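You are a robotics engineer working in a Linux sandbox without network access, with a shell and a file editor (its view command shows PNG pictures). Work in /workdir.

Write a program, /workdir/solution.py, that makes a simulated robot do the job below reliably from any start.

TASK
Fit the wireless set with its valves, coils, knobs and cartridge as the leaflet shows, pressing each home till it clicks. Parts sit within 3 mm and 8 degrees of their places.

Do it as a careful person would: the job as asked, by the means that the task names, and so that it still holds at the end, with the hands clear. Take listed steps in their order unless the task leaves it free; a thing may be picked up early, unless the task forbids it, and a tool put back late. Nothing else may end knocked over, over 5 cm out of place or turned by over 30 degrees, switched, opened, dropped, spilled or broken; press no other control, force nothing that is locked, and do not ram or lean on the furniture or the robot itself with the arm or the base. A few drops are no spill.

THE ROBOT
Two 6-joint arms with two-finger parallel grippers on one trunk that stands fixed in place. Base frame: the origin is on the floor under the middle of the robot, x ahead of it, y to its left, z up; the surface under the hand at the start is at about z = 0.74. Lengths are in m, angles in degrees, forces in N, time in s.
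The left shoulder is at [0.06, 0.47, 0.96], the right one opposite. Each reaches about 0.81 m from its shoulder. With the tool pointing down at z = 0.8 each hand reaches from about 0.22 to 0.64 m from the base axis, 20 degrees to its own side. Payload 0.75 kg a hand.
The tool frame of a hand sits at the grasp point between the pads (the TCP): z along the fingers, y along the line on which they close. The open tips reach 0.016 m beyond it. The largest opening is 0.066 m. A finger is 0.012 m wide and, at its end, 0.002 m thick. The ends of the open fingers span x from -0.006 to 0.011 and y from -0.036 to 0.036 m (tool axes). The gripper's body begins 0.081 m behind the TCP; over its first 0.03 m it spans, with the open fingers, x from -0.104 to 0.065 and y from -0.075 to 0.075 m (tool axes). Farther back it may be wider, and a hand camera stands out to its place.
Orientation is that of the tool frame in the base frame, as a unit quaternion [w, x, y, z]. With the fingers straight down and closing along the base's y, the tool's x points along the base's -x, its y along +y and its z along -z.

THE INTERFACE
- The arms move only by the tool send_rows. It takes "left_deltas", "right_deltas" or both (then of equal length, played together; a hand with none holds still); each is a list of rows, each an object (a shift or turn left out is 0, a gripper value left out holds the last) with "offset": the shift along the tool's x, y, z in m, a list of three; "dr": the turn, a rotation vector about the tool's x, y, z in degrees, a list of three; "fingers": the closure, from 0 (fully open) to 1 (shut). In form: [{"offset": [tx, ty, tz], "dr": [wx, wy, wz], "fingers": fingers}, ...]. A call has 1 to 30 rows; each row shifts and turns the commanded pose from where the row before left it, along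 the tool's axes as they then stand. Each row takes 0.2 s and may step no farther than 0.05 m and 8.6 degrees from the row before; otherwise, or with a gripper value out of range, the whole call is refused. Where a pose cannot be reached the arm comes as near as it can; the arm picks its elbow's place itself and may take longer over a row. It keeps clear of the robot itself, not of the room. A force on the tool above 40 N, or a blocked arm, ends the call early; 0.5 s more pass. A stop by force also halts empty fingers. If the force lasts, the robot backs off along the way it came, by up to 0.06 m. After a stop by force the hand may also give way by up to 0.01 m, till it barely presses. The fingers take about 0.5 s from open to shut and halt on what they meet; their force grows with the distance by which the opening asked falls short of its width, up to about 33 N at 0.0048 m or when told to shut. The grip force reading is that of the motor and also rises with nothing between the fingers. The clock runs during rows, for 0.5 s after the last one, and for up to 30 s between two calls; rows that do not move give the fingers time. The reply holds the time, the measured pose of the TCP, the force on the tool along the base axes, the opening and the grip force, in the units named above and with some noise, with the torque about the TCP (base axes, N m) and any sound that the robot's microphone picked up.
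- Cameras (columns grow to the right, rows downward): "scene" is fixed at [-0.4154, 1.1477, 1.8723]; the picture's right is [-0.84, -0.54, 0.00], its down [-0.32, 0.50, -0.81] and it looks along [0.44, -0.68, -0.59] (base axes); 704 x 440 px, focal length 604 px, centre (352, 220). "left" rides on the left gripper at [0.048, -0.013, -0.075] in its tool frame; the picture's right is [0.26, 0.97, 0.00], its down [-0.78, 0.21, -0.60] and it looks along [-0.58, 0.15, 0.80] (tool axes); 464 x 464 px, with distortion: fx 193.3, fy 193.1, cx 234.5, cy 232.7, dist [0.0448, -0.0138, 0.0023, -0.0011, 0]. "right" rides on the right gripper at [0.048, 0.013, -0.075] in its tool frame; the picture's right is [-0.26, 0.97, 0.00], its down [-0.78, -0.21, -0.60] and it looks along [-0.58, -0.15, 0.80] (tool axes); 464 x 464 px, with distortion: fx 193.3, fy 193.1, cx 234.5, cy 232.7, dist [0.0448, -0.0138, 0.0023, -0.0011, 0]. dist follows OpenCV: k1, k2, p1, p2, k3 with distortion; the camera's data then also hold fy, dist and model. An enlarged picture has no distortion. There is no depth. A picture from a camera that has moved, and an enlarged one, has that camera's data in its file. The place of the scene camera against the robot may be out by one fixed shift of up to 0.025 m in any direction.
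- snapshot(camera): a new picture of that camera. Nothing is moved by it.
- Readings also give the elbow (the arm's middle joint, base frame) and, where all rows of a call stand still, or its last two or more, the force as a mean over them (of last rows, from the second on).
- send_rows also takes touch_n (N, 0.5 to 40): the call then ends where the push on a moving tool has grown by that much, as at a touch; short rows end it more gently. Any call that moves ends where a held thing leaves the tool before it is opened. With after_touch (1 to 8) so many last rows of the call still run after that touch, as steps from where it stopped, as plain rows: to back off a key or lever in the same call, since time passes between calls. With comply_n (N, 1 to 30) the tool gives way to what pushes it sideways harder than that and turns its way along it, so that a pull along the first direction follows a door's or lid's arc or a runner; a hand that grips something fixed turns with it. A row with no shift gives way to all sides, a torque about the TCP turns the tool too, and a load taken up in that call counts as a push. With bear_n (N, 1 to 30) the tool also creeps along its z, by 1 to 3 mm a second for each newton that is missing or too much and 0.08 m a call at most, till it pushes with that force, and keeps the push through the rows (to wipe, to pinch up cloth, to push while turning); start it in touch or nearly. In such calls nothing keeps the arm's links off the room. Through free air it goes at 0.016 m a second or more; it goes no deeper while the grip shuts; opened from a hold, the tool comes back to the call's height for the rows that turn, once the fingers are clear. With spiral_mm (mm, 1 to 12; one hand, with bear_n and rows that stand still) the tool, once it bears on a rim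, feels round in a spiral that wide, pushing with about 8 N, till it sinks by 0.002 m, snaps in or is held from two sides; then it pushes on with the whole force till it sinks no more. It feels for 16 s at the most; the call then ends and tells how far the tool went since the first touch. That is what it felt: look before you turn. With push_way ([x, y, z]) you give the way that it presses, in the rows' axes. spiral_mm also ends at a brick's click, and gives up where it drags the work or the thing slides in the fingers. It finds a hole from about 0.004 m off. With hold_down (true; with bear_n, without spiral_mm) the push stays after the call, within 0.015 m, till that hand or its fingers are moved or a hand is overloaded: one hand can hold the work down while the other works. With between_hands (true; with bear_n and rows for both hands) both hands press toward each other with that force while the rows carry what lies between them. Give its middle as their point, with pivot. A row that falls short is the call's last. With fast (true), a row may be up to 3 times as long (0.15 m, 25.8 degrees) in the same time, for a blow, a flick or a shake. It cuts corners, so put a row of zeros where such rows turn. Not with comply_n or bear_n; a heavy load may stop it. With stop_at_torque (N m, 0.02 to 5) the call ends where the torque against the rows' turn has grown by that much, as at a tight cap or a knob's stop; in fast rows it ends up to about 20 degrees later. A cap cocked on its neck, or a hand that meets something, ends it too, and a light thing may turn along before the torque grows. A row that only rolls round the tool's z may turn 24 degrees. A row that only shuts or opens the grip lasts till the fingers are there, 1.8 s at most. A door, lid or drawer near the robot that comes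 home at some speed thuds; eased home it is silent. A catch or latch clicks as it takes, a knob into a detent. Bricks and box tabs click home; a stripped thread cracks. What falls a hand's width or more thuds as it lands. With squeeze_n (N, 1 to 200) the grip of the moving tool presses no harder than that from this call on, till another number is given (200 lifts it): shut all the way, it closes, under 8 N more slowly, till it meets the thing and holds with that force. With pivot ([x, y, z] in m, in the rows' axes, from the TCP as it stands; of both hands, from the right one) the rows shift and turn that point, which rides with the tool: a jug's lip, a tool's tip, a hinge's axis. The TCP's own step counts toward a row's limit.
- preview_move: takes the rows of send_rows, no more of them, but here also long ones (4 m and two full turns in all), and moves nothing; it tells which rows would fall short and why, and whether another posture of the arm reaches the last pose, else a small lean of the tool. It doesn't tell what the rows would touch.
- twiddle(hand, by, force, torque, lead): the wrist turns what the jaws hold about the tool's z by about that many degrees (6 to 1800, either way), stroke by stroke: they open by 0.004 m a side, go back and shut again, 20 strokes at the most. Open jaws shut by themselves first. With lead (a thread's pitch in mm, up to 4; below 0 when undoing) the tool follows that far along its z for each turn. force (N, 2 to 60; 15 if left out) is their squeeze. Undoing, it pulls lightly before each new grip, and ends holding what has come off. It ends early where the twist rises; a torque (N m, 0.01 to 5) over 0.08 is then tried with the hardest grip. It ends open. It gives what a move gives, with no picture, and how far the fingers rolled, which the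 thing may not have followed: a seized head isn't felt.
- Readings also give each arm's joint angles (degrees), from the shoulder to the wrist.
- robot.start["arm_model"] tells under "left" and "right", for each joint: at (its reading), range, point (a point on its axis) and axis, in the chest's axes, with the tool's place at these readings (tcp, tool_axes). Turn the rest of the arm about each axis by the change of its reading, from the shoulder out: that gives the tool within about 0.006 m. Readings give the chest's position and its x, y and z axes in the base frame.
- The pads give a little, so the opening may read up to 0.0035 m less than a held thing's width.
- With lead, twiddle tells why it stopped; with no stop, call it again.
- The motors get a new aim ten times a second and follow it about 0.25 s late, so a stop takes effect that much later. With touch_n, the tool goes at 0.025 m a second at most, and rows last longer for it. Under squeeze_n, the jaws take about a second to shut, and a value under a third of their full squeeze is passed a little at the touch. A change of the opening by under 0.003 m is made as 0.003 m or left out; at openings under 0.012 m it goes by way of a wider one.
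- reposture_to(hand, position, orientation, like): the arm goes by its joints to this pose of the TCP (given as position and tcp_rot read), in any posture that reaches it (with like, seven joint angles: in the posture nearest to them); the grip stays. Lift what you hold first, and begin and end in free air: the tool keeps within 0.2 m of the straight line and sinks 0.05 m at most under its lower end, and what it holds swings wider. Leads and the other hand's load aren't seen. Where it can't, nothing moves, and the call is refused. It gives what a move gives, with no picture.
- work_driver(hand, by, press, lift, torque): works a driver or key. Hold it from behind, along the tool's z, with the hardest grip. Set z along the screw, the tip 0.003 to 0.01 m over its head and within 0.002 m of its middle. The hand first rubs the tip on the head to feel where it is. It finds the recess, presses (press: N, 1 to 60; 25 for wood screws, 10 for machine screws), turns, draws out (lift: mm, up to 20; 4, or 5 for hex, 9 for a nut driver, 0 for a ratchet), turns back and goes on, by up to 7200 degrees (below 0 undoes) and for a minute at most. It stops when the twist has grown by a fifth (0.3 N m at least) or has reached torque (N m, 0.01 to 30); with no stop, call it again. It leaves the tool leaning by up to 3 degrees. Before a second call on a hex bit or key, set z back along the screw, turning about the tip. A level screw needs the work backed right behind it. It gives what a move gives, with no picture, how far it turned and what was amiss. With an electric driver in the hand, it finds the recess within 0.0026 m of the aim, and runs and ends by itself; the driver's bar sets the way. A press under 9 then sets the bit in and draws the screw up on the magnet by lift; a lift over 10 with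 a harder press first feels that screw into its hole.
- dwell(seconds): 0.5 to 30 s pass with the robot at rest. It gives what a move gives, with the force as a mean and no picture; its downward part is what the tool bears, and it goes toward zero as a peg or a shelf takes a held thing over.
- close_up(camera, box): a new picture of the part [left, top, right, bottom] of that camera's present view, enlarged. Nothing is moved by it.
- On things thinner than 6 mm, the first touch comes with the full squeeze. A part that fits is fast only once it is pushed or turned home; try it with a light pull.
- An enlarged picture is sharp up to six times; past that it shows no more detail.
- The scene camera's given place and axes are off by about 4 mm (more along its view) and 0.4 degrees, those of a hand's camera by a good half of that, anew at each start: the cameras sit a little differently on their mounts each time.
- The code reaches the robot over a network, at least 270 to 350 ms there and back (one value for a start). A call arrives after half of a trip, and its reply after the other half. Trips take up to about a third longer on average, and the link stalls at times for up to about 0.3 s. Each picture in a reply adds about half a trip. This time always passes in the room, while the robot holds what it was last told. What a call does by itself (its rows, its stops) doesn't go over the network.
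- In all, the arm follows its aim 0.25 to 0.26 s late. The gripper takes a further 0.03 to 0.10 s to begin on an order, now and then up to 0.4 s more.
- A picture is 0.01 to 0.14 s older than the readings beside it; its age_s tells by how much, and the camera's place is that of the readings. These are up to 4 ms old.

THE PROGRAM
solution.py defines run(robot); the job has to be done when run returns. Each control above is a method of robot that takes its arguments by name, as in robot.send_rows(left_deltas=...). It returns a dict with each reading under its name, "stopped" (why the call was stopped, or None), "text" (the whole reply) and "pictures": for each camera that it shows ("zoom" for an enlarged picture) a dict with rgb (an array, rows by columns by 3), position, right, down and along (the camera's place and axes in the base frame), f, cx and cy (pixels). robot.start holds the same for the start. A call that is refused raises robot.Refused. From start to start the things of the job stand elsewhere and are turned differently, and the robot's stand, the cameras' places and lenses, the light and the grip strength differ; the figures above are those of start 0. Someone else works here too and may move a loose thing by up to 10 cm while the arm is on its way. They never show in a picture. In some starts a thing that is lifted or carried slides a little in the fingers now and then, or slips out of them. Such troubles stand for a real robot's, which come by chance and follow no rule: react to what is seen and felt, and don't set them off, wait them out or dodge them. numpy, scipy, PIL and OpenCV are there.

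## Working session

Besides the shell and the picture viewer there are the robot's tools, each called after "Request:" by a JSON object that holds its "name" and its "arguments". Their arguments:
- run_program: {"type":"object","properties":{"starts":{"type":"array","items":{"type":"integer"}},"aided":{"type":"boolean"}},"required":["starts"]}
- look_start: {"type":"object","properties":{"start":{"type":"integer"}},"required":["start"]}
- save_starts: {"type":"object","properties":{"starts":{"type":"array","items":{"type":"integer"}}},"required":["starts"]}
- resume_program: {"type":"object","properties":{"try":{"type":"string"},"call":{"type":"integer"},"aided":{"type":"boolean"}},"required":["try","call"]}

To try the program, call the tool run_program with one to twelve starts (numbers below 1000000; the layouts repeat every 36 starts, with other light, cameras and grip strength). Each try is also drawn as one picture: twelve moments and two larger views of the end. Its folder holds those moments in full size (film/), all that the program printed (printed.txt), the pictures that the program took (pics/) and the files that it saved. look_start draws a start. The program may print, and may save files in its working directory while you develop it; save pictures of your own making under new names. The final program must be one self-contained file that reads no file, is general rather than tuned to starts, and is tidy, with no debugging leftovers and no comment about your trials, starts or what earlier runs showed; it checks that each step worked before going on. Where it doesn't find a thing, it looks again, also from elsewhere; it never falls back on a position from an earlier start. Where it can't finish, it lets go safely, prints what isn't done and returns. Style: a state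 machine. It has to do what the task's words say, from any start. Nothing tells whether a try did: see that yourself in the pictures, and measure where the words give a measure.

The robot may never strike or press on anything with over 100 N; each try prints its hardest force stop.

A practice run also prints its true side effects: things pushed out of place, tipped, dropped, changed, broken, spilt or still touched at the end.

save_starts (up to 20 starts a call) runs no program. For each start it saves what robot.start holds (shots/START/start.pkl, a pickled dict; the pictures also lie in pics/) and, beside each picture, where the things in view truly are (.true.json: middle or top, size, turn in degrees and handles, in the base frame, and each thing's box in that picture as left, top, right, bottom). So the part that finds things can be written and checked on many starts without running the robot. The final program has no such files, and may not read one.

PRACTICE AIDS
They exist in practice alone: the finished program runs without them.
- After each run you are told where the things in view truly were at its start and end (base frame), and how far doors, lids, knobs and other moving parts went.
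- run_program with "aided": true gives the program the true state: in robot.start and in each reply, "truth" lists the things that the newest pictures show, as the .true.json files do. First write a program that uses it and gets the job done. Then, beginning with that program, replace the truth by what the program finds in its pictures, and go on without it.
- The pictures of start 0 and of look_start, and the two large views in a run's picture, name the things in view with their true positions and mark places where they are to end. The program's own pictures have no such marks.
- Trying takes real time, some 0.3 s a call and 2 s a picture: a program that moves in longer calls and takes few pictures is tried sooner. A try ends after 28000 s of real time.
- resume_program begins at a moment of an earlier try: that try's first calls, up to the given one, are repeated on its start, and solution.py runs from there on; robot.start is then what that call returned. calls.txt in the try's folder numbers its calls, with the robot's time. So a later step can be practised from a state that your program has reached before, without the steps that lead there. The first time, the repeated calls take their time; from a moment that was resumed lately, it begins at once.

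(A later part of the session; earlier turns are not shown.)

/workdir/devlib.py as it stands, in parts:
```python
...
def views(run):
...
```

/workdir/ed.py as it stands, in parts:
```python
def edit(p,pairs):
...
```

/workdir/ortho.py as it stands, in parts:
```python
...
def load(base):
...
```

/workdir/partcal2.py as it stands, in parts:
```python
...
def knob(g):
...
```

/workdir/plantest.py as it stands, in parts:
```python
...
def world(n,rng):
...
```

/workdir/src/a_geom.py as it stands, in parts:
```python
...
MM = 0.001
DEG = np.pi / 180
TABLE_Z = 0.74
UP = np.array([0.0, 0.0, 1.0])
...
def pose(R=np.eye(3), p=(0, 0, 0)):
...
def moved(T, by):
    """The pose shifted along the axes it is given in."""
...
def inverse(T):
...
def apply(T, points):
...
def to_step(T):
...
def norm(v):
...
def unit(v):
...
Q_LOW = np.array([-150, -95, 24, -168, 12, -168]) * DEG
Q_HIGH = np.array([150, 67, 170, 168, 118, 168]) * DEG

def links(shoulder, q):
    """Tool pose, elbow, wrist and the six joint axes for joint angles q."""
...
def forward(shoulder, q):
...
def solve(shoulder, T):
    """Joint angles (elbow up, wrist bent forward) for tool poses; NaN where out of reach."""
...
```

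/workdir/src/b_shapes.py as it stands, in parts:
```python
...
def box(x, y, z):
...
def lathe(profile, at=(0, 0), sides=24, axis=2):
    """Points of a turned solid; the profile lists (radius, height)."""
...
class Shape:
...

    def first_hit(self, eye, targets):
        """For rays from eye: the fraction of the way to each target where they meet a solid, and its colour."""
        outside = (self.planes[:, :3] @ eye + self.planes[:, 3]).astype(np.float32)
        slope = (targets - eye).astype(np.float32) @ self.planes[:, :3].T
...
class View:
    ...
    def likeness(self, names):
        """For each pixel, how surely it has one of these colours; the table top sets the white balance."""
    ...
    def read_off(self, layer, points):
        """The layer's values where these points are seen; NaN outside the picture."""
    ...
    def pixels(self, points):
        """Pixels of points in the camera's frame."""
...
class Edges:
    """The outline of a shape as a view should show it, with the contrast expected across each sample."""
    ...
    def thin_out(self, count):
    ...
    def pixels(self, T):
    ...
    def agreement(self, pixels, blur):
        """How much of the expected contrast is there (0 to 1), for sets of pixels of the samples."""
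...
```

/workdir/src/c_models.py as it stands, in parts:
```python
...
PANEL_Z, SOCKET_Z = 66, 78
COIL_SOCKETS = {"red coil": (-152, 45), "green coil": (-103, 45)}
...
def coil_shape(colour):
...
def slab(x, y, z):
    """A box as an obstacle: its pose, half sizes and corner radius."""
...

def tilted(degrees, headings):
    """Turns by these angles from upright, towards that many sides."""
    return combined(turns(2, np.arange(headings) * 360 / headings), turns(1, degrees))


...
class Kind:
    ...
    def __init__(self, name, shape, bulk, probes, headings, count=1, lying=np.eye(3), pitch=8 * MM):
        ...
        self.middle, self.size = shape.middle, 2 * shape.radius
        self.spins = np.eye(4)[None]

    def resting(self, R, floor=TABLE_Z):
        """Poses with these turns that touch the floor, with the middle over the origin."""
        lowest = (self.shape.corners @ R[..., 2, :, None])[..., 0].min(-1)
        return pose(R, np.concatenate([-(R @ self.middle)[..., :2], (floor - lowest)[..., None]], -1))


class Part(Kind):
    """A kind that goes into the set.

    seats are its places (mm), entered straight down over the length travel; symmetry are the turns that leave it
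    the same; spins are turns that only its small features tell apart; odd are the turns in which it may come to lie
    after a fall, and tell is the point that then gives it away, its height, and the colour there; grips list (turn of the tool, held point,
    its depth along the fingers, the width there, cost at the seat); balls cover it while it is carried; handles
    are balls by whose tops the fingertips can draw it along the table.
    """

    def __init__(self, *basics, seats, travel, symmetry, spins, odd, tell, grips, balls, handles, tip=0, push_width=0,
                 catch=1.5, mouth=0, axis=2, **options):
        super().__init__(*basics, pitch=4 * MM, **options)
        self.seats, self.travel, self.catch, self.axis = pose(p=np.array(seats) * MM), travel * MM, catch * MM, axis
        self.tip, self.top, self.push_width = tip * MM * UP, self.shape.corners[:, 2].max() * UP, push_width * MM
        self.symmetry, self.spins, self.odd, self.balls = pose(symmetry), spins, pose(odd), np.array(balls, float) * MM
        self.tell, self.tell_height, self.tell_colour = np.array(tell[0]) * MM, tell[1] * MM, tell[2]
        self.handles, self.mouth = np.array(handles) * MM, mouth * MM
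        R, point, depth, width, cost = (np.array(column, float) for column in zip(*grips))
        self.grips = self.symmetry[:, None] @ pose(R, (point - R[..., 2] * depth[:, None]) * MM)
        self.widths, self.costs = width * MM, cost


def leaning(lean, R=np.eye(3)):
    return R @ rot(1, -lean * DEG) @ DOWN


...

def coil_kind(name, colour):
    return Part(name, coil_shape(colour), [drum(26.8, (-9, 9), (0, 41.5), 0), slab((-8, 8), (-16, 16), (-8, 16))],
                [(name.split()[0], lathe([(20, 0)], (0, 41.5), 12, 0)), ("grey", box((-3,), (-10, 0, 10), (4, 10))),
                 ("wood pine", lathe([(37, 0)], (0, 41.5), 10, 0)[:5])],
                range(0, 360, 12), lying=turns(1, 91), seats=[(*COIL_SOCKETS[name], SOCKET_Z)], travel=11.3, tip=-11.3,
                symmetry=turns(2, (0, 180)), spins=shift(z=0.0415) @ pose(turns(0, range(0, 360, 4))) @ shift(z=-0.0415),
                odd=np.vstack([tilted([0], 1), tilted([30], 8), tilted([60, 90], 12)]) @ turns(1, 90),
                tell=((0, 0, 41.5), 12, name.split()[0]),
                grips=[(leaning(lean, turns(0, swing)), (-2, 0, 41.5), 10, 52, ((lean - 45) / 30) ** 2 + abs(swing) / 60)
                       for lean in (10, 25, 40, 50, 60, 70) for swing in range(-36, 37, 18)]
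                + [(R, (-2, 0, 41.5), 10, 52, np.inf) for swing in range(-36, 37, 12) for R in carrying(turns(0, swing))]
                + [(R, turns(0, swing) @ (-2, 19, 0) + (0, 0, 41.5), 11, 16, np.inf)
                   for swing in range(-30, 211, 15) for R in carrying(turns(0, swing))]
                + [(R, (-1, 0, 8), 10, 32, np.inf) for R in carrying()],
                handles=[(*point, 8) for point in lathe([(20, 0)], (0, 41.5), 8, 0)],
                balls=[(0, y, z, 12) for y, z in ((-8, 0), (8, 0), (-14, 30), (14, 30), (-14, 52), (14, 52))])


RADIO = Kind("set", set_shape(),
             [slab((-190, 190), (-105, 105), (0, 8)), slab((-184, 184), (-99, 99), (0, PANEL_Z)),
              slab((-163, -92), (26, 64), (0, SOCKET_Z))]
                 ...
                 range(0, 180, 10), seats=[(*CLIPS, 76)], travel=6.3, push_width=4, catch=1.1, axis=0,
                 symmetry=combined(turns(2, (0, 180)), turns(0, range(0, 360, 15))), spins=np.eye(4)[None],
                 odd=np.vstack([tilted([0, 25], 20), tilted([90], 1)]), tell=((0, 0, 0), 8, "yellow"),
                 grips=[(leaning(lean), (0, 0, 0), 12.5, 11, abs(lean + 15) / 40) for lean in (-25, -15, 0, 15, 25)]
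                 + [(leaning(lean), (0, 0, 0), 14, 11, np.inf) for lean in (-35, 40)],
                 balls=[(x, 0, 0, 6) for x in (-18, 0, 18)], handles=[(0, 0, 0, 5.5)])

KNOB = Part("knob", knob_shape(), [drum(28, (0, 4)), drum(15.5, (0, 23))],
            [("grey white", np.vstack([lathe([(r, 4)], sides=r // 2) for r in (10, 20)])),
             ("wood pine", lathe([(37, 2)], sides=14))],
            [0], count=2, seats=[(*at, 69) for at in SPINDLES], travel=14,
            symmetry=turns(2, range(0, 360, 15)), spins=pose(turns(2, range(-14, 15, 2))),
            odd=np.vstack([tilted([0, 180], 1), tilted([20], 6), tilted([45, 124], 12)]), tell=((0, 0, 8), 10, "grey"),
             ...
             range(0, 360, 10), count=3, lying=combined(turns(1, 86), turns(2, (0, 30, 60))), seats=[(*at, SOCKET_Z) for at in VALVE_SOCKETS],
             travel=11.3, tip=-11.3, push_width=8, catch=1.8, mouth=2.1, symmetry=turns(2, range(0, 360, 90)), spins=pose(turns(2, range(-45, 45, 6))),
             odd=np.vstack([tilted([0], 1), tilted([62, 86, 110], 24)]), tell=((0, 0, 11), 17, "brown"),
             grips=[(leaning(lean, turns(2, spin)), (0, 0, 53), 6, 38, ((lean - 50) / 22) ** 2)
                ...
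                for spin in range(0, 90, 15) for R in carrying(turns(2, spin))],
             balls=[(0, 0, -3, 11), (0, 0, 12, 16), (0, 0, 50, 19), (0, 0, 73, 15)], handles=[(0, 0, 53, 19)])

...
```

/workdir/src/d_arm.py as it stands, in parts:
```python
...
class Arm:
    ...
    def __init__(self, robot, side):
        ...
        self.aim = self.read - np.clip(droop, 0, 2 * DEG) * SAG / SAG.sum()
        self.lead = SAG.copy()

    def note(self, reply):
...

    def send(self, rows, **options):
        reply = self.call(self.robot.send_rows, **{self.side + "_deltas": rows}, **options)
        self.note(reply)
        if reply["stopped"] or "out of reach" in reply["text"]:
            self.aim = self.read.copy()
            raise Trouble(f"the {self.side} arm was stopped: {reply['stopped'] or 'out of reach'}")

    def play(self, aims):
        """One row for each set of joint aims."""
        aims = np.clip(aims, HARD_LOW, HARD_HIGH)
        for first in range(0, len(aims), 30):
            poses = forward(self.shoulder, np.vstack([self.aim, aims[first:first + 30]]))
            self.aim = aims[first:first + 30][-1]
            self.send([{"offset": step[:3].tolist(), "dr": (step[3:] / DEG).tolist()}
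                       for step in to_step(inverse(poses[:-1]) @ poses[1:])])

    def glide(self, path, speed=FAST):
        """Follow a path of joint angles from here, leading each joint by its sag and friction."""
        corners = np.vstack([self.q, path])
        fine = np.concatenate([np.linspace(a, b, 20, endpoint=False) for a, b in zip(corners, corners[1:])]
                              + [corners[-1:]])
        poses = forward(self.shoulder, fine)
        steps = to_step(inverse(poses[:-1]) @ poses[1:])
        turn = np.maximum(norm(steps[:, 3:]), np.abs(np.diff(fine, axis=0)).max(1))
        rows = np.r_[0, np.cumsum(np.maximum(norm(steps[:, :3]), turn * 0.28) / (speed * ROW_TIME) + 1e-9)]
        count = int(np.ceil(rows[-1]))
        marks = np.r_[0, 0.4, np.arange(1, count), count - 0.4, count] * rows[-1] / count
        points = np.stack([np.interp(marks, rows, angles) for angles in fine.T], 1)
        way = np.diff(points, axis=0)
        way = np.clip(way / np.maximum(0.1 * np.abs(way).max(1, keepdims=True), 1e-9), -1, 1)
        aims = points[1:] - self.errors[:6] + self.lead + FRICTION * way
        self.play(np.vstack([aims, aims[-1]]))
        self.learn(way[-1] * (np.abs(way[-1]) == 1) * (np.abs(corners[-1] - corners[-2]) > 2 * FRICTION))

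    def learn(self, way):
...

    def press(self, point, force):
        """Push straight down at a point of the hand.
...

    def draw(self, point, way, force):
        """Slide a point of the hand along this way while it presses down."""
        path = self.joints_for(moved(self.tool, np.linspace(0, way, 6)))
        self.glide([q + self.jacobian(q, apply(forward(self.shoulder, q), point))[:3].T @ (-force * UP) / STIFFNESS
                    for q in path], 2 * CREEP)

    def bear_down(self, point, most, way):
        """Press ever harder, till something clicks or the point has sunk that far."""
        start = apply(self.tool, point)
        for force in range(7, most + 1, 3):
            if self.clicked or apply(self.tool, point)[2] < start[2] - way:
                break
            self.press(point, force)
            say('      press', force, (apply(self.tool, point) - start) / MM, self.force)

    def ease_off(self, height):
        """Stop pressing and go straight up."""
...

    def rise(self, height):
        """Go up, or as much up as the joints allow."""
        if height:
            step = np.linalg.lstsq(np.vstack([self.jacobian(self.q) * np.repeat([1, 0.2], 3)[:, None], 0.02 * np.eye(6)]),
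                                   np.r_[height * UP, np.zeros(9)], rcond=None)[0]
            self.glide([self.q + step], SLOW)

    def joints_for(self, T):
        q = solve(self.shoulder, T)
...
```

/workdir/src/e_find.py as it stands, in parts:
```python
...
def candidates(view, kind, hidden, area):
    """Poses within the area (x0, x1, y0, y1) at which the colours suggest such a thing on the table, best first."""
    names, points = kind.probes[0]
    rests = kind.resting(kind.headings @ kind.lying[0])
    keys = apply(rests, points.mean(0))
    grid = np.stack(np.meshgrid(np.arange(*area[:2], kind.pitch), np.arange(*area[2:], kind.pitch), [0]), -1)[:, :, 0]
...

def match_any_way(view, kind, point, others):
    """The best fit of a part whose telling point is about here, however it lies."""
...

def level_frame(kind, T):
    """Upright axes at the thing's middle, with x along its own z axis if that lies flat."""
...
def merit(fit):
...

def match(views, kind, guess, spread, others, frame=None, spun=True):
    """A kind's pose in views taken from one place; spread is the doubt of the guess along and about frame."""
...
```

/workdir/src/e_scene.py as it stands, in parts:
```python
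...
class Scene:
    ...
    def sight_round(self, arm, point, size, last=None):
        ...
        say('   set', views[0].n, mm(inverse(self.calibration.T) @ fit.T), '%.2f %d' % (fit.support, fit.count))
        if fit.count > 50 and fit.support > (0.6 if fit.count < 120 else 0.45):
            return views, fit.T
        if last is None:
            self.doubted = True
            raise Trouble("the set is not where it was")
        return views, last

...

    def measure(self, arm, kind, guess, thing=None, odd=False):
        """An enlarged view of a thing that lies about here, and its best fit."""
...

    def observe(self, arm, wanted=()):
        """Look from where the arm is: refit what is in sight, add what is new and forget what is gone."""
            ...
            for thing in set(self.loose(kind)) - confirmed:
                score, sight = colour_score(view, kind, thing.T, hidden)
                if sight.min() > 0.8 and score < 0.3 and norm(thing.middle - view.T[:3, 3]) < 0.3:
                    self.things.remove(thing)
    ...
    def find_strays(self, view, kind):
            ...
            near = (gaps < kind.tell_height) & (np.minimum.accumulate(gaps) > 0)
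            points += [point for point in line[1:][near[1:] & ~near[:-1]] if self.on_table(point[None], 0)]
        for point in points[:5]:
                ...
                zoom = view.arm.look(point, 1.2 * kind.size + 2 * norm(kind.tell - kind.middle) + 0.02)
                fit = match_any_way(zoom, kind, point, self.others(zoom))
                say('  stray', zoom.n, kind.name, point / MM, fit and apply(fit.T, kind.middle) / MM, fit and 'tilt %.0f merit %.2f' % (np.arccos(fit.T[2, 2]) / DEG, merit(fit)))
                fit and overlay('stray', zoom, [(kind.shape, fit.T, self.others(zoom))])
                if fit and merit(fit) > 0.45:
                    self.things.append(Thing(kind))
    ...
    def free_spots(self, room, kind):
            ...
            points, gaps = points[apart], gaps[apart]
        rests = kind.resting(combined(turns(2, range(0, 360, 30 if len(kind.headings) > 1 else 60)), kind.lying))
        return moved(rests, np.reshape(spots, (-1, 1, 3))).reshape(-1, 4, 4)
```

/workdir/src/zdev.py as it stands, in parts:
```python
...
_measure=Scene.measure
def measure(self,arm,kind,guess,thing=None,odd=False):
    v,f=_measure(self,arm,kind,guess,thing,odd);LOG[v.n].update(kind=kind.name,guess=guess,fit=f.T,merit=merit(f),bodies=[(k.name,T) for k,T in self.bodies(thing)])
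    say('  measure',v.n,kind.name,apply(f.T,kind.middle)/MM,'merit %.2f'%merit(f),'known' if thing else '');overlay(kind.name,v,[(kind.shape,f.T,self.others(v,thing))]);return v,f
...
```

```bash
cd /workdir
cat > t4.py <<'E'
from plantest import *
n=int(sys.argv[1]);arms,sc=world(n,np.random.default_rng(0))
for s in sc.seats:
    if s.kind in (CARTRIDGE,KNOB):
        t=[t for t in sc.loose(s.kind)][0];sc.put(t,s,np.eye(4))
for s in sc.seats:
    if s.kind in STEPS[2]:
        k=s.kind;room=sc.room();g=sc.place_of(s)@k.grips
        print(k.name,sc.place_of(s)[:3,3])
        for arm in arms:
            c=seat_costs(room,arm,g,k.widths)+k.costs
            for i in np.argsort(c,None)[:5]:
                i=np.unravel_index(i,c.shape)
                if np.isfinite(c[i]): print('  ',arm.side,'%.1f'%c[i],'own %.1f'%k.costs[i[1]],np.round(solve(arm.shoulder,g[i])/DEG),'z',g[i][:3,2].round(2),'gap %.0f'%(room.clearance(arm,solve(arm.shoulder,g[i])[None],k.widths[i[1]]+.012)[0]*1e3))
E
python3 t4.py 15; python3 plantest.py 15 2 8 5
```

```text
red coil [ 0.625 -0.045  0.818]
   left 1.6 own 0.6 [-48.  67.  33.  41.  29. -93.] z [ 0.77 -0.36 -0.52] gap 20
   right 0.3 own 0.0 [ 46.  60.  42. -47.  48.  68.] z [ 0.77  0.01 -0.64] gap 41
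   right 0.3 own 0.3 [ 43.  52.  59. -49.  29.  86.] z [ 0.76  0.21 -0.61] gap 31
   right 0.3 own 0.3 [ 41.  54.  51. -23.  36.  61.] z [ 0.64  0.25 -0.73] gap 31
   right 0.4 own 0.2 [ 48.  58.  52. -67.  43.  88.] z [ 0.87  0.02 -0.5 ] gap 25
   right 0.6 own 0.6 [ 46.  53.  63. -78.  31. 115.] z [ 0.86  0.17 -0.48] gap 22
green coil [ 0.576 -0.046  0.818]
   left 0.7 own 0.6 [-48.  56.  52.  28.  24. -83.] z [ 0.65 -0.44 -0.62] gap 21
   left 0.7 own 0.6 [ -51.   57.   54.   61.   26. -116.] z [ 0.77 -0.36 -0.52] gap 21
   left 1.1 own 0.3 [-54.  65.  34.  45.  46. -85.] z [ 0.77 -0.19 -0.61] gap 31
   left 1.1 own 0.8 [ -54.   59.   53.   81.   33. -136.] z [ 0.87 -0.28 -0.4 ] gap 20
   left 1.3 own 1.0 [-44.  60.  38.  -7.  39. -49.] z [ 0.43 -0.53 -0.73] gap 21
   right 0.0 own 0.0 [ 50.  51.  61. -54.  45.  81.] z [ 0.77  0.01 -0.64] gap 41
   right 0.0 own 0.0 [ 48.  53.  51. -36.  52.  64.] z [ 0.64  0.01 -0.77] gap 41
   right 0.2 own 0.2 [ 52.  51.  67. -74.  44. 100.] z [ 0.87  0.02 -0.5 ] gap 26
   right 0.3 own 0.3 [ 44.  45.  68. -32.  30.  73.] z [ 0.64  0.25 -0.73] gap 31
   right 0.3 own 0.3 [ 47.  45.  73. -62.  28. 103.] z [ 0.76  0.21 -0.61] gap 31
15 >Rl90:4.6 >Gl119:6.7 7s
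2 ~Gl70:6.0 5s
8 ~Gl70:8.9 >Gl111:3.1 7s
5 >Rl75:3.6 >Gl105:3.6 ~Vr170:5.9 8s
```

```bash
cd /workdir
grep -n "out of reach\|steps farther" runs/035_start24/trace.txt | grep reply | head -5 | cut -c1-260; n=$(grep -n "out of reach" runs/035_start24/trace.txt | head -1 | cut -d: -f1); sed -n "$((n-6)),$((n+32))p" runs/035_start24/trace.txt | cut -c1-120 | grep -v "reply\|measure"; python3 - <<'E'
import pickle,numpy as np
np.set_printoptions(precision=1,suppress=True,linewidth=170)
exec(open('/workdir/src/a_geom.py').read())
M=pickle.load(open('/workdir/runs/035_start24/moves.pkl','rb'))
for m in M[-22:]:
        sh=np.array([.06,-.47,.96]) if m['side']=='right' else np.array([.06,.47,.96])
        T,e,w,_=links(sh,m['read'])
        print(m['side'],'%.0f'%m['t'],m['read']/DEG,m['aim']/DEG,T[:3,3]/MM,m['names'][1:3])
import json
s=pickle.load(open('/workdir/shots/24/start.pkl','rb'))
print([j['range'] for j in s['arm_model']['left']['joints']] if 'joints' in s['arm_model']['left'] else s['arm_model']['left'])
E
```

```text
906:  reply ["left hand out of reach, approached as far as the arm can: row 17 (row 17: the arm would meet the robot's body; short by 0.014 m and 6.0 degrees)"]
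912:  reply ["left hand out of reach, approached as far as the arm can: row 7 (row 7: the arm would meet the robot's body; short by 0.011 m and 5.0 degrees)"]
918:  reply ["left hand out of reach, approached as far as the arm can: row 1 (row 1: the arm would meet the robot's body; short by 0.005 m and 2.0 degrees)"]
   grip left 3.1 opening 34 tilt 47 False
STATE approach t=2170
TROUBLE the left arm was stopped: out of reach
STATE recover t=2182
STATE plan t=2188
MOVE green coil left 2.3 [344.4 274.3 763.7] transfer
STATE approach t=2188
TROUBLE the left arm was stopped: out of reach
STATE recover t=2191
STATE plan t=2192
MOVE green coil left 2.3 [344.4 274.3 763.7] transfer
STATE approach t=2192
TROUBLE the left arm was stopped: out of reach
STATE recover t=2194
STATE plan t=2195
MOVE green coil left 2.3 [344.4 274.3 763.7] transfer
STATE approach t=2195
TROUBLE a call was refused: row 5 steps farther than a row can; nothing moved
STATE recover t=2195
STATE plan t=2197
MOVE green coil left 2.3 [344.4 274.3 763.7] transfer
STATE approach t=2197
TROUBLE a call was refused: row 1 steps farther than a row can; nothing moved
STATE recover t=2197
STATE plan t=2199
MOVE green coil left 2.3 [344.4 274.3 763.7] transfer
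STATE approach t=2199
TROUBLE a call was refused: row 1 steps farther than a row can; nothing moved
STATE recover t=2199
STATE plan t=2201
MOVE green coil left 2.3 [344.4 274.3 763.7] transfer
STATE approach t=2201
left 2209 [-22.9 -82.6 175.4 -68.4  51.1  46.4] [ -62.3   13.7  141.7   94.2   39.8 -119. ] [125.3 285.3 979.9] ['recover', 'run']
left 2211 [-22.9 -82.6 175.4 -68.4  51.1  46.4] [ -62.3   13.7  141.7   94.2   39.8 -119. ] [125.3 285.3 979.9] ['recover', 'run']
left 2213 [-22.9 -82.5 175.3 -68.4  51.2  46.4] [ -62.3   13.7  141.7   94.2   39.8 -119. ] [125.5 285.3 979.9] ['recover', 'run']
left 2215 [-22.9 -82.5 175.3 -68.4  51.2  46.4] [ -62.3   13.7  141.7   94.2   39.8 -119. ] [125.5 285.3 979.9] ['recover', 'run']
left 2217 [-22.9 -82.5 175.3 -68.4  51.2  46.4] [ -62.3   13.7  141.7   94.2   39.8 -119. ] [125.5 285.3 980. ] ['recover', 'run']
left 2219 [-22.9 -82.5 175.3 -68.4  51.2  46.4] [ -62.3   13.7  141.7   94.2   39.8 -119. ] [125.5 285.3 980. ] ['recover', 'run']
left 2221 [-22.9 -82.5 175.3 -68.4  51.2  46.4] [ -62.3   13.7  141.7   94.2   39.8 -119. ] [125.6 285.3 980. ] ['recover', 'run']
left 2223 [-22.9 -82.5 175.3 -68.4  51.2  46.4] [ -62.3   13.7  141.7   94.2   39.8 -119. ] [125.6 285.3 980. ] ['recover', 'run']
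left 2225 [-22.9 -82.5 175.3 -68.4  51.2  46.4] [ -62.3   13.7  141.7   94.2   39.8 -119. ] [125.6 285.3 980. ] ['recover', 'run']
left 2227 [-22.9 -82.5 175.3 -68.4  51.2  46.4] [ -62.3   13.7  141.7   94.2   39.8 -119. ] [125.6 285.3 980. ] ['recover', 'run']
left 2228 [-22.9 -82.5 175.3 -68.4  51.2  46.4] [ -62.3   13.7  141.7   94.2   39.8 -119. ] [125.6 285.3 980. ] ['recover', 'run']
left 2230 [-22.9 -82.5 175.3 -68.4  51.2  46.4] [ -62.3   13.7  141.7   94.2   39.8 -119. ] [125.6 285.4 980. ] ['recover', 'run']
left 2232 [-22.9 -82.5 175.3 -68.4  51.2  46.5] [ -62.3   13.7  141.7   94.2   39.8 -119. ] [125.6 285.4 980. ] ['recover', 'run']
left 2234 [-22.9 -82.5 175.3 -68.4  51.2  46.5] [ -62.3   13.7  141.7   94.2   39.8 -119. ] [125.6 285.4 980. ] ['recover', 'run']
left 2236 [-22.9 -82.5 175.3 -68.4  51.2  46.5] [ -62.3   13.7  141.7   94.2   39.8 -119. ] [125.6 285.4 980. ] ['recover', 'run']
left 2238 [-22.9 -82.5 175.3 -68.4  51.2  46.5] [ -62.3   13.7  141.7   94.2   39.8 -119. ] [125.6 285.4 980. ] ['recover', 'run']
left 2240 [-22.8 -82.5 175.3 -68.4  51.2  46.5] [ -62.3   13.7  141.7   94.2   39.8 -119. ] [125.6 285.4 980. ] ['recover', 'run']
left 2242 [-22.8 -82.5 175.3 -68.4  51.2  46.5] [ -62.3   13.7  141.7   94.2   39.8 -119. ] [125.6 285.4 980. ] ['recover', 'run']
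left 2244 [-22.8 -82.5 175.3 -68.4  51.2  46.5] [ -62.3   13.7  141.7   94.2   39.8 -119. ] [125.6 285.4 980. ] ['recover', 'run']
left 2246 [-22.8 -82.5 175.3 -68.4  51.2  46.5] [ -62.3   13.7  141.7   94.2   39.8 -119. ] [125.7 285.4 980. ] ['recover', 'run']
left 2248 [-22.8 -82.4 175.3 -68.4  51.2  46.5] [ -62.3   13.7  141.7   94.2   39.8 -119. ] [125.7 285.4 980. ] ['recover', 'run']
left 2250 [-22.8 -82.4 175.3 -68.4  51.2  46.5] [ -62.3   13.8  141.7   94.2   39.8 -119. ] [125.7 285.4 980. ] ['recover', 'run']
{'at': [50.69, 10.53, 0.0, 75.86, 0.01, 94.85, 50.46], 'range': [[-175.0, 175.0], [-104.0, 70.0], [0.0, 0.0], [2.0, 178.0], [-175.0, 175.0], [-105.0, 126.0], [-175.0, 175.0]], 'point': [[0.06, 0.47, -0.0481], [0.06, 0.47, 0.0], [0.06, 0.47, 0.0], [0.1318, 0.3823, 0.2841], [0.2583, 0.2278, 0.2967], [0.3215, 0.1506, 0.303], [0.32, 0.1524, 0.1982]], 'axis': [[0.0, 0.0, -1.0], [0.7737, 0.6335, 0.0], [0.0, 0.0, 0.0], [0.7737, 0.6335, 0.0], [-0.6323, 0.7722, -0.063], [0.7737, 0.6335, -0.0002], [0.0138, -0.0166, 0.9998]], 'slides': [False, False, False, False, False, False, False], 'tcp': [0.3188, 0.1539, 0.1033], 'tool_axes': [[-0.9999, 0.0031, 0.0131], [0.0034, 0.9999, 0.0166], [-0.013, 0.0166, -0.9998]]}
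```

```bash
cd /workdir && python3 - <<'E'
import re,glob,collections,numpy as np
D=collections.defaultdict(list)
for f in sorted(glob.glob('runs/03[135]_*/trace.txt')):
    if 'start24' in f: continue
    L=open(f).read().splitlines();st=None;last=None
    for l in L:
        if l.startswith('STATE'):
            if last and st in('approach','grasp','lay_down'): D[st,last[0]].append(last[1])
            st=l.split()[1];last=None
        m=re.match(r'  measure \d+ (.*?) \[.*merit ([\d.]+) known',l)
        if m: last=(m.group(1).split()[-1],float(m.group(2)))
for k,v in sorted(D.items()): v=np.sort(v);print(k,len(v),v[:9],np.median(v))
E
cat oddtest.py | cut -c1-220 | tail -22
```

```text
('approach', 'cartridge') 16 [0.65 0.67 0.67 0.68 0.69 0.7  0.7  0.71 0.72] 0.715
('approach', 'coil') 135 [0.   0.57 0.63 0.66 0.66 0.66 0.69 0.71 0.72] 0.81
('approach', 'knob') 37 [0.5  0.56 0.59 0.68 0.71 0.71 0.72 0.73 0.73] 0.79
('approach', 'leaflet') 1 [0.38] 0.38
('approach', 'valve') 73 [0.01 0.03 0.07 0.08 0.09 0.38 0.41 0.51 0.53] 0.75
('grasp', 'cartridge') 16 [0.   0.65 0.65 0.68 0.69 0.69 0.71 0.71 0.71] 0.71
('grasp', 'coil') 61 [0.54 0.63 0.65 0.69 0.69 0.7  0.71 0.72 0.72] 0.81
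('grasp', 'knob') 34 [0.58 0.63 0.66 0.69 0.7  0.72 0.72 0.73 0.75] 0.81
('grasp', 'valve') 63 [0.43 0.52 0.56 0.6  0.6  0.64 0.64 0.67 0.69] 0.76
('lay_down', 'coil') 25 [0.71 0.73 0.74 0.75 0.75 0.75 0.76 0.76 0.76] 0.8
('lay_down', 'knob') 4 [0.74 0.77 0.8  0.92] 0.785
('lay_down', 'valve') 17 [0.47 0.65 0.69 0.7  0.72 0.73 0.75 0.75 0.77] 0.77
        v=V[d['n']];v.T=d['T'];arm=v.arm;arm.errors=d['errors'];big=cv2.imdecode(d['big'],1)
        def look(at,size):
            spot=apply(inverse(v.T),at);half=np.clip(193*size/2/spot[2],39,232);mid=np.clip(232+193*spot[:2]/spot[2],half,464-half);x0,y0=(mid-half)*4;s=464/(half*8)
            im=cv2.warpAffine(cv2.GaussianBlur(big,(0,0),max(.3,.35/s)),np.array([[s,0,-x0*s],[0,s,-y0*s]]),(464,464),flags=cv2.INTER_LINEAR)
            z=View(dict(rgb=im,f=d['f']*s,cx=(d['centre'][0]-x0)*s+.5,cy=(d['centre'][1]-y0)*s+.5,right=[1,0,0],down=[0,1,0],along=[0,0,1],position=[0,0,0]));z.T,z.arm,z.read,z.width,z.n=v.T,arm,v.read,v.width,v.n;return
        arm.look=look
        for kind in PARTS:
            if KS and kind.name[0] not in KS: continue
            sc.things=list(base);tr=np.array(TR[n][kind.name.split()[0]])*MM;res=[]
            def overlay(name,z,pairs): res.append((z,pairs[0]))
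            M=[];devlib.overlay=overlay;devlib.say=lambda *a:M.append(a);sc.lacks=lambda k:True;t0=time.time();sc.find_strays(v,kind)
            vis=[i for i,p in enumerate(tr) if v.holds(v.project(p),12) and not sc.hidden(v,[])[tuple(v.project(p).astype(int)[::-1])] and norm(p-v.T[:3,3])<.4];s=''
            for a,(z,(sh,T,oth)) in zip([a for a in M if a[-1]],res):
                e=norm(tr-apply(T,kind.middle))/MM;m=float(a[-1].split()[-1]);ok=e.min()<16
                if ok or m>.35: s+=' %s%d:%.2f'%('#%d e'%e.argmin() if ok else 'FALSE e',e.min(),m)
                if ok or m>.4 or norm(tr-a[3]*MM).min()<.04: ims.append(cv2.resize(draw(z,sh,T,oth,1),(232,232),interpolation=cv2.INTER_AREA));lab.append('%d/%d %.2f e%d'%(n,v.n,m,e.min()))
            if vis or s: out.append('%d/%d %s vis%s n%d%s'%(n,v.n,kind.name[:4],vis,len(M),s))
    return out,ims,lab
KS=sys.argv[1] if len(sys.argv)>1 else ''
if __name__=='__main__':
    from multiprocessing import Pool
    R=Pool(2).map(run1,list(TR));print(' | '.join(l for r in R for l in r[0]));tile([i for r in R for i in r[1]][:48],8,labels=[i for r in R for i in r[2]])
```

```bash
cd /workdir && cat ed.py && cat > p1.py <<'E'
from ed import edit
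edit('a_geom.py',[("Q_HIGH = np.array([150, 67, 170, 168, 118, 168]) * DEG","Q_HIGH = np.array([150, 68, 152, 168, 118, 168]) * DEG")])
edit('b_shapes.py',[
('''    def first_hit(self, eye, targets):
        """For rays from eye: the fraction of the way to each target where they meet a solid, and its colour."""
        outside = (self.planes[:, :3] @ eye + self.planes[:, 3]).astype(np.float32)''',
'''    def first_hit(self, eye, targets):
        """For rays from eye: the fraction of the way to each target where they meet a solid, and its colour."""
        outside = (eye @ self.planes[:, :3].T + self.planes[:, 3]).astype(np.float32)''')])
edit('d_arm.py',[
("        self.lead = SAG.copy()\n","        self.lead, self.trail, self.halted = SAG.copy(), self.aim[None], False\n"),
(("    def send(self, rows","    def glide("),'''    def send(self, rows, **options):
        reply = self.call(self.robot.send_rows, **{self.side + "_deltas": rows}, **options)
        self.note(reply)
        reason = reply["stopped"] or "out of reach" in reply["text"] and "out of reach"
        if reason:
            self.aim, self.halted = self.read.copy(), "left the tool" not in reason
            raise Trouble(f"the {self.side} arm was stopped: {reason}")

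    def rows_between(self, first, second):
        """The steps of the tool between joint aims, and how many rows each of them needs."""
        steps = to_step(inverse(forward(self.shoulder, first)) @ forward(self.shoulder, second))
        return steps, 1 + np.maximum(norm(steps[..., :3]) / 0.045, norm(steps[..., 3:]) / (7.5 * DEG)).astype(int)

    def play(self, aims):
        """One row for each set of joint aims, or more where one would be too long."""
        aims = np.vstack([self.aim, np.clip(aims, HARD_LOW, HARD_HIGH)])
        counts = self.rows_between(aims[:-1], aims[1:])[1]
        aims = np.concatenate([np.linspace(a, b, count + 1)[1:] for a, b, count in zip(aims, aims[1:], counts)])
        for batch in np.split(aims, range(30, len(aims), 30)):
            steps = self.rows_between(np.vstack([self.aim, batch[:-1]]), batch)[0]
            self.trail = np.vstack([self.trail[-200:], batch])
            self.send([{"offset": step[:3].tolist(), "dr": (step[3:] / DEG).tolist()} for step in steps])
            self.aim = batch[-1]

    def retreat(self):
        """After a stop, go back the way that the arm came, in one bold step."""
        steps, counts = self.rows_between(self.read, self.trail)
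        back = np.argmin(norm(steps * np.repeat([1, 0.3], 3)))
        while back > 0 and counts[back - 1] == 1:
            back -= 1
        self.halted, aim, self.trail = False, self.trail[back], self.trail[:back + 1]
        self.play([aim, aim])

'''),
(("    def press(self, point, force):","    def draw("),'''    def turns_for(self, point, step):
        """The joint turns that shift a point of the hand and turn the hand by this small step (base axes)."""
        weights = np.repeat([1, 0.2], 3)
        J = self.jacobian(self.q, apply(self.tool, point)) * weights[:, None]
        return np.linalg.solve(J.T @ J + 0.01 ** 2 * np.eye(6), J.T @ (step * weights))

    def give(self, q, point, force):
        """How far the joints' aims have to lead for a point of the hand to push down with this force."""
        return self.jacobian(q, apply(forward(self.shoulder, q), point))[:3].T @ (-force * UP) / STIFFNESS

    def press(self, point, force, keep=None):
        """Push straight down at a point of the hand, which keeps the turn and plumb line that it has in the pose keep.

        Each joint's aim leads by its share of the force; only the shoulder is driven past its friction.
        """
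        keep, give = self.tool if keep is None else keep, self.give(self.q, point, force)
        astray = np.r_[(apply(keep, point) - apply(self.tool, point)) * (1, 1, 0), to_step(keep @ inverse(self.tool))[3:]]
        aim = (self.read + self.turns_for(point, astray) + self.lead + give
               + np.clip(give, -FRICTION, FRICTION) * (np.arange(6) == 1))
        self.play(np.vstack([np.linspace(self.aim, aim, 4)[1:], aim, aim]))

'''),
(("    def draw(","    def ease_off("),'''    def draw(self, point, way, force):
        """Slide a point of the hand along this way while it presses down."""
        path = self.joints_for(moved(self.tool, np.linspace(0, way, 6)))
        self.glide([q + self.give(q, point, force) for q in path], 2 * CREEP)

    def bear_down(self, point, most, way, aside=0):
        """Press ever harder, leaning that far aside, till something clicks or the point has sunk that far."""
        start, keep = apply(self.tool, point), moved(self.tool, aside)
        for force in range(7, most + 1, 3):
            if self.clicked or apply(self.tool, point)[2] < start[2] - way:
                break
            self.press(point, force, keep)
            say('      press', force, (apply(self.tool, point) - start) / MM, self.force, mm(inverse(keep) @ self.tool)[3:])
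        self.press(point, 1, keep)

'''),
(("    def rise(","    def joints_for("),'''    def rise(self, height):
        """Go up, or as much up as the joints allow."""
        self.glide([self.q + self.turns_for(np.zeros(3), np.r_[height * UP, 0, 0, 0])], SLOW)

'''),
])
edit('c_models.py',[
(("class Part(Kind):","def leaning("),'''class Part(Kind):
    """A kind that goes into the set.

    seats: its places (mm), entered straight down over the length travel.
    symmetry: the turns that leave it the same; spins: those that only its small features tell apart.
    steady, askew: the turns in which it may come to rest after a fall, on a flat or on an edge of something.
    tell: the point that then gives it away, its usual height, and the colour there.
    grips: (turn of the tool, held point, its depth along the fingers, the width there, cost at the seat).
    balls: cover it while it is carried.
    handle: (point, height above it, force) at which the fingertips can draw it along the table.
    """

    def __init__(self, *basics, seats, travel, symmetry, steady, askew, tell, grips, balls, handle=None, spins=np.eye(3)[None],
                 tip=0, push_width=0, catch=1.5, mouth=0, axis=2, **options):
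        super().__init__(*basics, pitch=4 * MM, **options)
        self.seats, self.travel, self.catch, self.axis = pose(p=np.array(seats) * MM), travel * MM, catch * MM, axis
        self.tip, self.top, self.push_width = tip * MM * UP, self.shape.corners[:, 2].max() * UP, push_width * MM
        self.symmetry, self.spins, self.steady, self.askew = pose(symmetry), pose(spins), steady, askew
        self.tell, self.tell_height, self.tell_colour = np.array(tell[0]) * MM, tell[1] * MM, tell[2]
        self.balls, self.handle, self.mouth = np.array(balls, float) * MM, handle, mouth * MM
        R, point, depth, width, cost = (np.array(column, float) for column in zip(*grips))
        self.grips = self.symmetry[:, None] @ pose(R, (point - R[..., 2] * depth[:, None]) * MM)
        self.widths, self.costs = width * MM, cost


'''),
(("def coil_kind(","RADIO = "),'''def coil_kind(name, colour):
    ring, flat = np.array([0, 0, 41.5]), turns(1, 91)
    return Part(name, coil_shape(colour), [drum(26.8, (-9, 9), (0, 41.5), 0), slab((-8, 8), (-16, 16), (-8, 16))],
                [(name.split()[0], lathe([(20, 0)], (0, 41.5), 12, 0)), ("grey", box((-3,), (-10, 0, 10), (4, 10))),
                 ("wood pine", lathe([(37, 0)], (0, 41.5), 10, 0)[:5])],
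                range(0, 360, 12), lying=flat, seats=[(*COIL_SOCKETS[name], SOCKET_Z)], travel=11.3, tip=-11.3,
                symmetry=turns(2, (0, 180)), steady=combined(all_round(30), [flat, turns(0, 74.5)]),
                askew=combined(all_round(18), turns(1, (25, 58)), all_round(6), flat), tell=(ring, 12, name.split()[0]),
                grips=[(leaning(lean, turns(0, swing)), (-2, 0, 41.5), 10, 52, ((lean - 45) / 30) ** 2 + abs(swing) / 60)
                       for lean in (10, 25, 40, 50, 60, 70) for swing in range(-36, 37, 18)]
                + [(R, (-2, 0, 41.5), 10, 52, np.inf) for swing in range(-36, 37, 12) for R in carrying(turns(0, swing))]
                + [(R, ring + turns(0, swing) @ (-2, 19, 0), 11, 16, np.inf)
                   for swing in range(-30, 211, 15) for R in carrying(turns(0, swing))]
                + [(R, (-1, 0, 8), 10, 32, np.inf) for R in carrying()]
                + [(R, ring - 17 * R[:, 2], 6, 17, np.inf) for R in carrying(turns(2, 90))],
                handle=(ring * MM, 0, 0),
                balls=[(0, y, z, 12) for y, z in ((-8, 0), (8, 0), (-14, 30), (14, 30), (-14, 52), (14, 52))])


'''),
('''def tilted(degrees, headings):
    """Turns by these angles from upright, towards that many sides."""
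    return combined(turns(2, np.arange(headings) * 360 / headings), turns(1, degrees))
''','''def all_round(count):
    return turns(2, np.arange(count) * 360 / count)


def tilted(degrees, headings):
    """Turns by these angles from upright, towards that many sides."""
    return combined(all_round(headings), turns(1, degrees))
'''),
(("                 symmetry=combined(turns(2, (0, 180)), turns(0, range(0, 360, 15)))","KNOB = "),'''                 symmetry=combined(turns(2, (0, 180)), turns(0, range(0, 360, 15))),
                 steady=np.vstack([tilted([0], 36), tilted([90], 1)]), askew=tilted([20, 50], 24), tell=((0, 0, 0), 8, "yellow"),
                 grips=[(leaning(lean), (0, 0, 0), 12.5, 11, abs(lean + 15) / 40) for lean in (-25, -15, 0, 15, 25)]
                 + [(leaning(lean), (0, 0, 0), 14, 11, np.inf) for lean in (-35, 40)]
                 + [(leaning(lean), (0, 0, 0), 10, 11, np.inf) for lean in (-60, 60)],
                 balls=[(x, 0, 0, 6) for x in (-18, 0, 18)], handle=(np.zeros(3), 5.5 * MM, 5))

'''),
(("            symmetry=turns(2, range(0, 360, 15)), spins","VALVE = "),'''            symmetry=all_round(24), spins=turns(2, range(-14, 15, 2)), tell=((0, 0, 8), 10, "grey"),
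            steady=np.vstack([tilted([0, 180], 1), tilted([124], 24)]), askew=tilted([20, 45, 80, 155], 12),
            grips=[(leaning(lean), (0, 0, 14), 9, 30.5, ((lean - 10) / 35) ** 2) for lean in range(-20, 51, 10)]
            + [(leaning(lean), (0, 0, 17), 11, 30.5, np.inf) for lean in range(-45, 56, 10)]
            + [(leaning(side * lean), (0, 0, 2), 9, 56, np.inf) for lean in range(70, 151, 20) for side in (-1, 1)],
            balls=[(*point[:2], 4, 7) for point in lathe([(22, 0)], sides=8)])

'''),
('''symmetry=turns(2, range(0, 360, 90)), spins=pose(turns(2, range(-45, 45, 6))),
             odd=np.vstack([tilted([0], 1), tilted([62, 86, 110], 24)]), tell''','''symmetry=all_round(4), spins=turns(2, range(-45, 45, 6)),
             steady=np.vstack([tilted([0], 1), tilted([86], 36)]), askew=tilted([35, 62, 110], 24), tell'''),
("handles=[(0, 0, 53, 19)])","handle=(53 * MM * UP, 19 * MM, 5))"),
('''    def resting(self, R, floor=TABLE_Z):
        """Poses with these turns that touch the floor, with the middle over the origin."""
        lowest = (self.shape.corners @ R[..., 2, :, None])[..., 0].min(-1)
        return pose(R, np.concatenate([-(R @ self.middle)[..., :2], (floor - lowest)[..., None]], -1))''',
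'''    def resting(self, R, floor=TABLE_Z):
        """Poses with these turns that touch the floor, with the middle over the origin."""
        lowest = (R[..., 2, :] @ self.shape.corners.T).min(-1)
        return pose(R, np.concatenate([-(R @ self.middle)[..., :2], (floor - lowest)[..., None]], -1))'''),
("        self.spins = np.eye(4)[None]\n","        self.spins = np.eye(4)[None]\n"),
])
edit('e_find.py',[
(("def match_any_way(","def level_frame("),'''def match_any_way(view, kind, ray, floor, others):
    """The best fit of a part whose telling point is seen along this ray, however it rests on a floor of that height."""
    eye, fits = view.T[:3, 3], []
    shifts = box(*[np.linspace(-9, 9, 11) * kind.size / 70] * 2, (0,))
    for turned, tilt in ((kind.steady, 3), (kind.askew, 12)):
        rough = []
        for T in kind.resting(turned, floor):
            tell = apply(T, kind.tell)
            distance = (tell[2] - eye[2]) / ray[2]
            T = moved(T, eye + distance * ray - tell)
            edges = Edges(view, kind.shape, T, others, spacing=5)
            edges.thin_out(120)
            if len(edges.points) > 12:
                blur = float(np.clip(np.round(1 * MM * view.f / distance), 1, 8))
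                scores = np.average(edges.agreement(edges.pixels(moved(T, shifts)), blur), 1, edges.weights)
                rough.append((scores.max(), moved(T, shifts[scores.argmax()])))
        fits += [match([view], kind, T, (5, 5, 3 + tilt / 2, tilt, tilt, 9), others, pose(p=apply(T, kind.tell)))
                 for _, T in sorted(rough, key=lambda pair: -pair[0])[:4]]
        if max(map(merit, fits), default=0) > 0.7:
            break
    return max(fits, key=merit, default=None)


'''),
("others, frame=None, spun=True):","others, frame=None, spun=True):"),
])
edit('e_scene.py',[
('''        if fit.count > 50 and fit.support > (0.6 if fit.count < 120 else 0.45):
            return views, fit.T
        if last is None:
            self.doubted = True
            raise Trouble("the set is not where it was")
        return views, last''','''        if fit.count > 30 and fit.support > np.interp(fit.count, (30, 50, 120), (0.8, 0.6, 0.45)):
            return views, fit.T
        if last is None and len(Edges(views[0], RADIO.shape, self.calibration.T, self.others(views[0], RADIO)).points) > 100:
            self.doubted = True
            raise Trouble("the set is not where it was")
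        return views, self.calibration.T if last is None else last'''),
(("    def measure(self","    def observe("),'''    def measure(self, arm, kind, guess, thing=None):
        """An enlarged view of a thing that lies about here, and its best fit."""
        view, tilt = arm.look(apply(guess, kind.middle), 1.5 * kind.size + 0.02), 8 if kind is VALVE else 2
        return view, match([view], kind, guess, (9, 9, 5, tilt, tilt, 10), self.others(view, thing))

    def confirm(self, arm, thing):
        """Measure a part anew; tells whether it is still there."""
        view, fit = self.measure(arm, thing.kind, thing.T, thing)
        if merit(fit) < 0.6:
            fit = max(fit, match([view], thing.kind, thing.T, (9, 9, 10, 20, 20, 10), self.others(view, thing)), key=merit)
            say('  loosely %.2f' % merit(fit))
        if merit(fit) > 0.48:
            thing.sighted(view, fit)
        return merit(fit) > 0.48

'''),
('''                score, sight = colour_score(view, kind, thing.T, hidden)
                if sight.min() > 0.8 and score < 0.3 and norm(thing.middle - view.T[:3, 3]) < 0.3:''',
'''                names, points = kind.probes[0]
                own = view.read_off(np.where(hidden, np.nan, view.likeness(names)), apply(thing.T, points))
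                if np.nan_to_num(own, nan=1).mean() < 0.2 and norm(thing.middle - view.T[:3, 3]) < 0.3:'''),
('''                fit = match_any_way(zoom, kind, point, self.others(zoom))''','''                fit = match_any_way(zoom, kind, unit(point - eye), point[2] - kind.tell_height, self.others(zoom))'''),
("                if fit and merit(fit) > 0.45:","                if fit and merit(fit) > 0.52:"),
("if self.on_table(point[None], 0)]","if self.on_table(point[None], 0) and ray[2] < -0.3]"),
("        rests = kind.resting(combined(turns(2, range(0, 360, 30 if len(kind.headings) > 1 else 60)), kind.lying))","        rests = kind.resting(combined(all_round(12 if len(kind.headings) > 1 else 6), kind.lying))"),
])
edit('zdev.py',[("def measure(self,arm,kind,guess,thing=None,odd=False):\n    v,f=_measure(self,arm,kind,guess,thing,odd)","def measure(self,arm,kind,guess,thing=None):\n    v,f=_measure(self,arm,kind,guess,thing)")])
E
python3 p1.py && ./build.sh
```

```text
def edit(p,pairs):
    p='/workdir/src/'+p;s=open(p).read()
    for a,b in pairs:
        if isinstance(a,tuple):
            i=s.index(a[0]);j=s.index(a[1],i) if a[1] else len(s);s=s[:i]+b+s[j:]
        else:
            assert a in s,a
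            s=s.replace(a,b)
    open(p,'w').write(s)
```

```bash
cd /workdir; grep -n "def retreat\|def bear_down\|steady" src/*.py | head; grep -n "handles\|\.odd" src/[a-h]_*.py | cut -c1-140
```

```text
src/c_models.py:148:    steady, askew: the turns in which it may come to rest after a fall, on a flat or on an edge of something.
src/c_models.py:155:    def __init__(self, *basics, seats, travel, symmetry, steady, askew, tell, grips, balls, handle=None, spins=np.eye(3)[None],
src/c_models.py:160:        self.symmetry, self.spins, self.steady, self.askew = pose(symmetry), pose(spins), steady, askew
src/c_models.py:190:                symmetry=turns(2, (0, 180)), steady=combined(all_round(30), [flat, turns(0, 74.5)]),
src/c_models.py:226:                 steady=np.vstack([tilted([0], 36), tilted([90], 1)]), askew=tilted([20, 50], 24), tell=((0, 0, 0), 8, "yellow"),
src/c_models.py:237:            steady=np.vstack([tilted([0, 180], 1), tilted([124], 24)]), askew=tilted([20, 45, 80, 155], 12),
src/c_models.py:248:             steady=np.vstack([tilted([0], 1), tilted([86], 36)]), askew=tilted([35, 62, 110], 24), tell=((0, 0, 11), 17, "brown"),
src/d_arm.py:100:    def retreat(self):
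src/d_arm.py:186:    def bear_down(self, point, most, way, aside=0):
src/e_find.py:53:    for turned, tilt in ((kind.steady, 3), (kind.askew, 12)):
src/f_plan.py:191:        tops = apply(thing.T, kind.handles[:, :3]) + kind.handles[:, 3:] * UP
```

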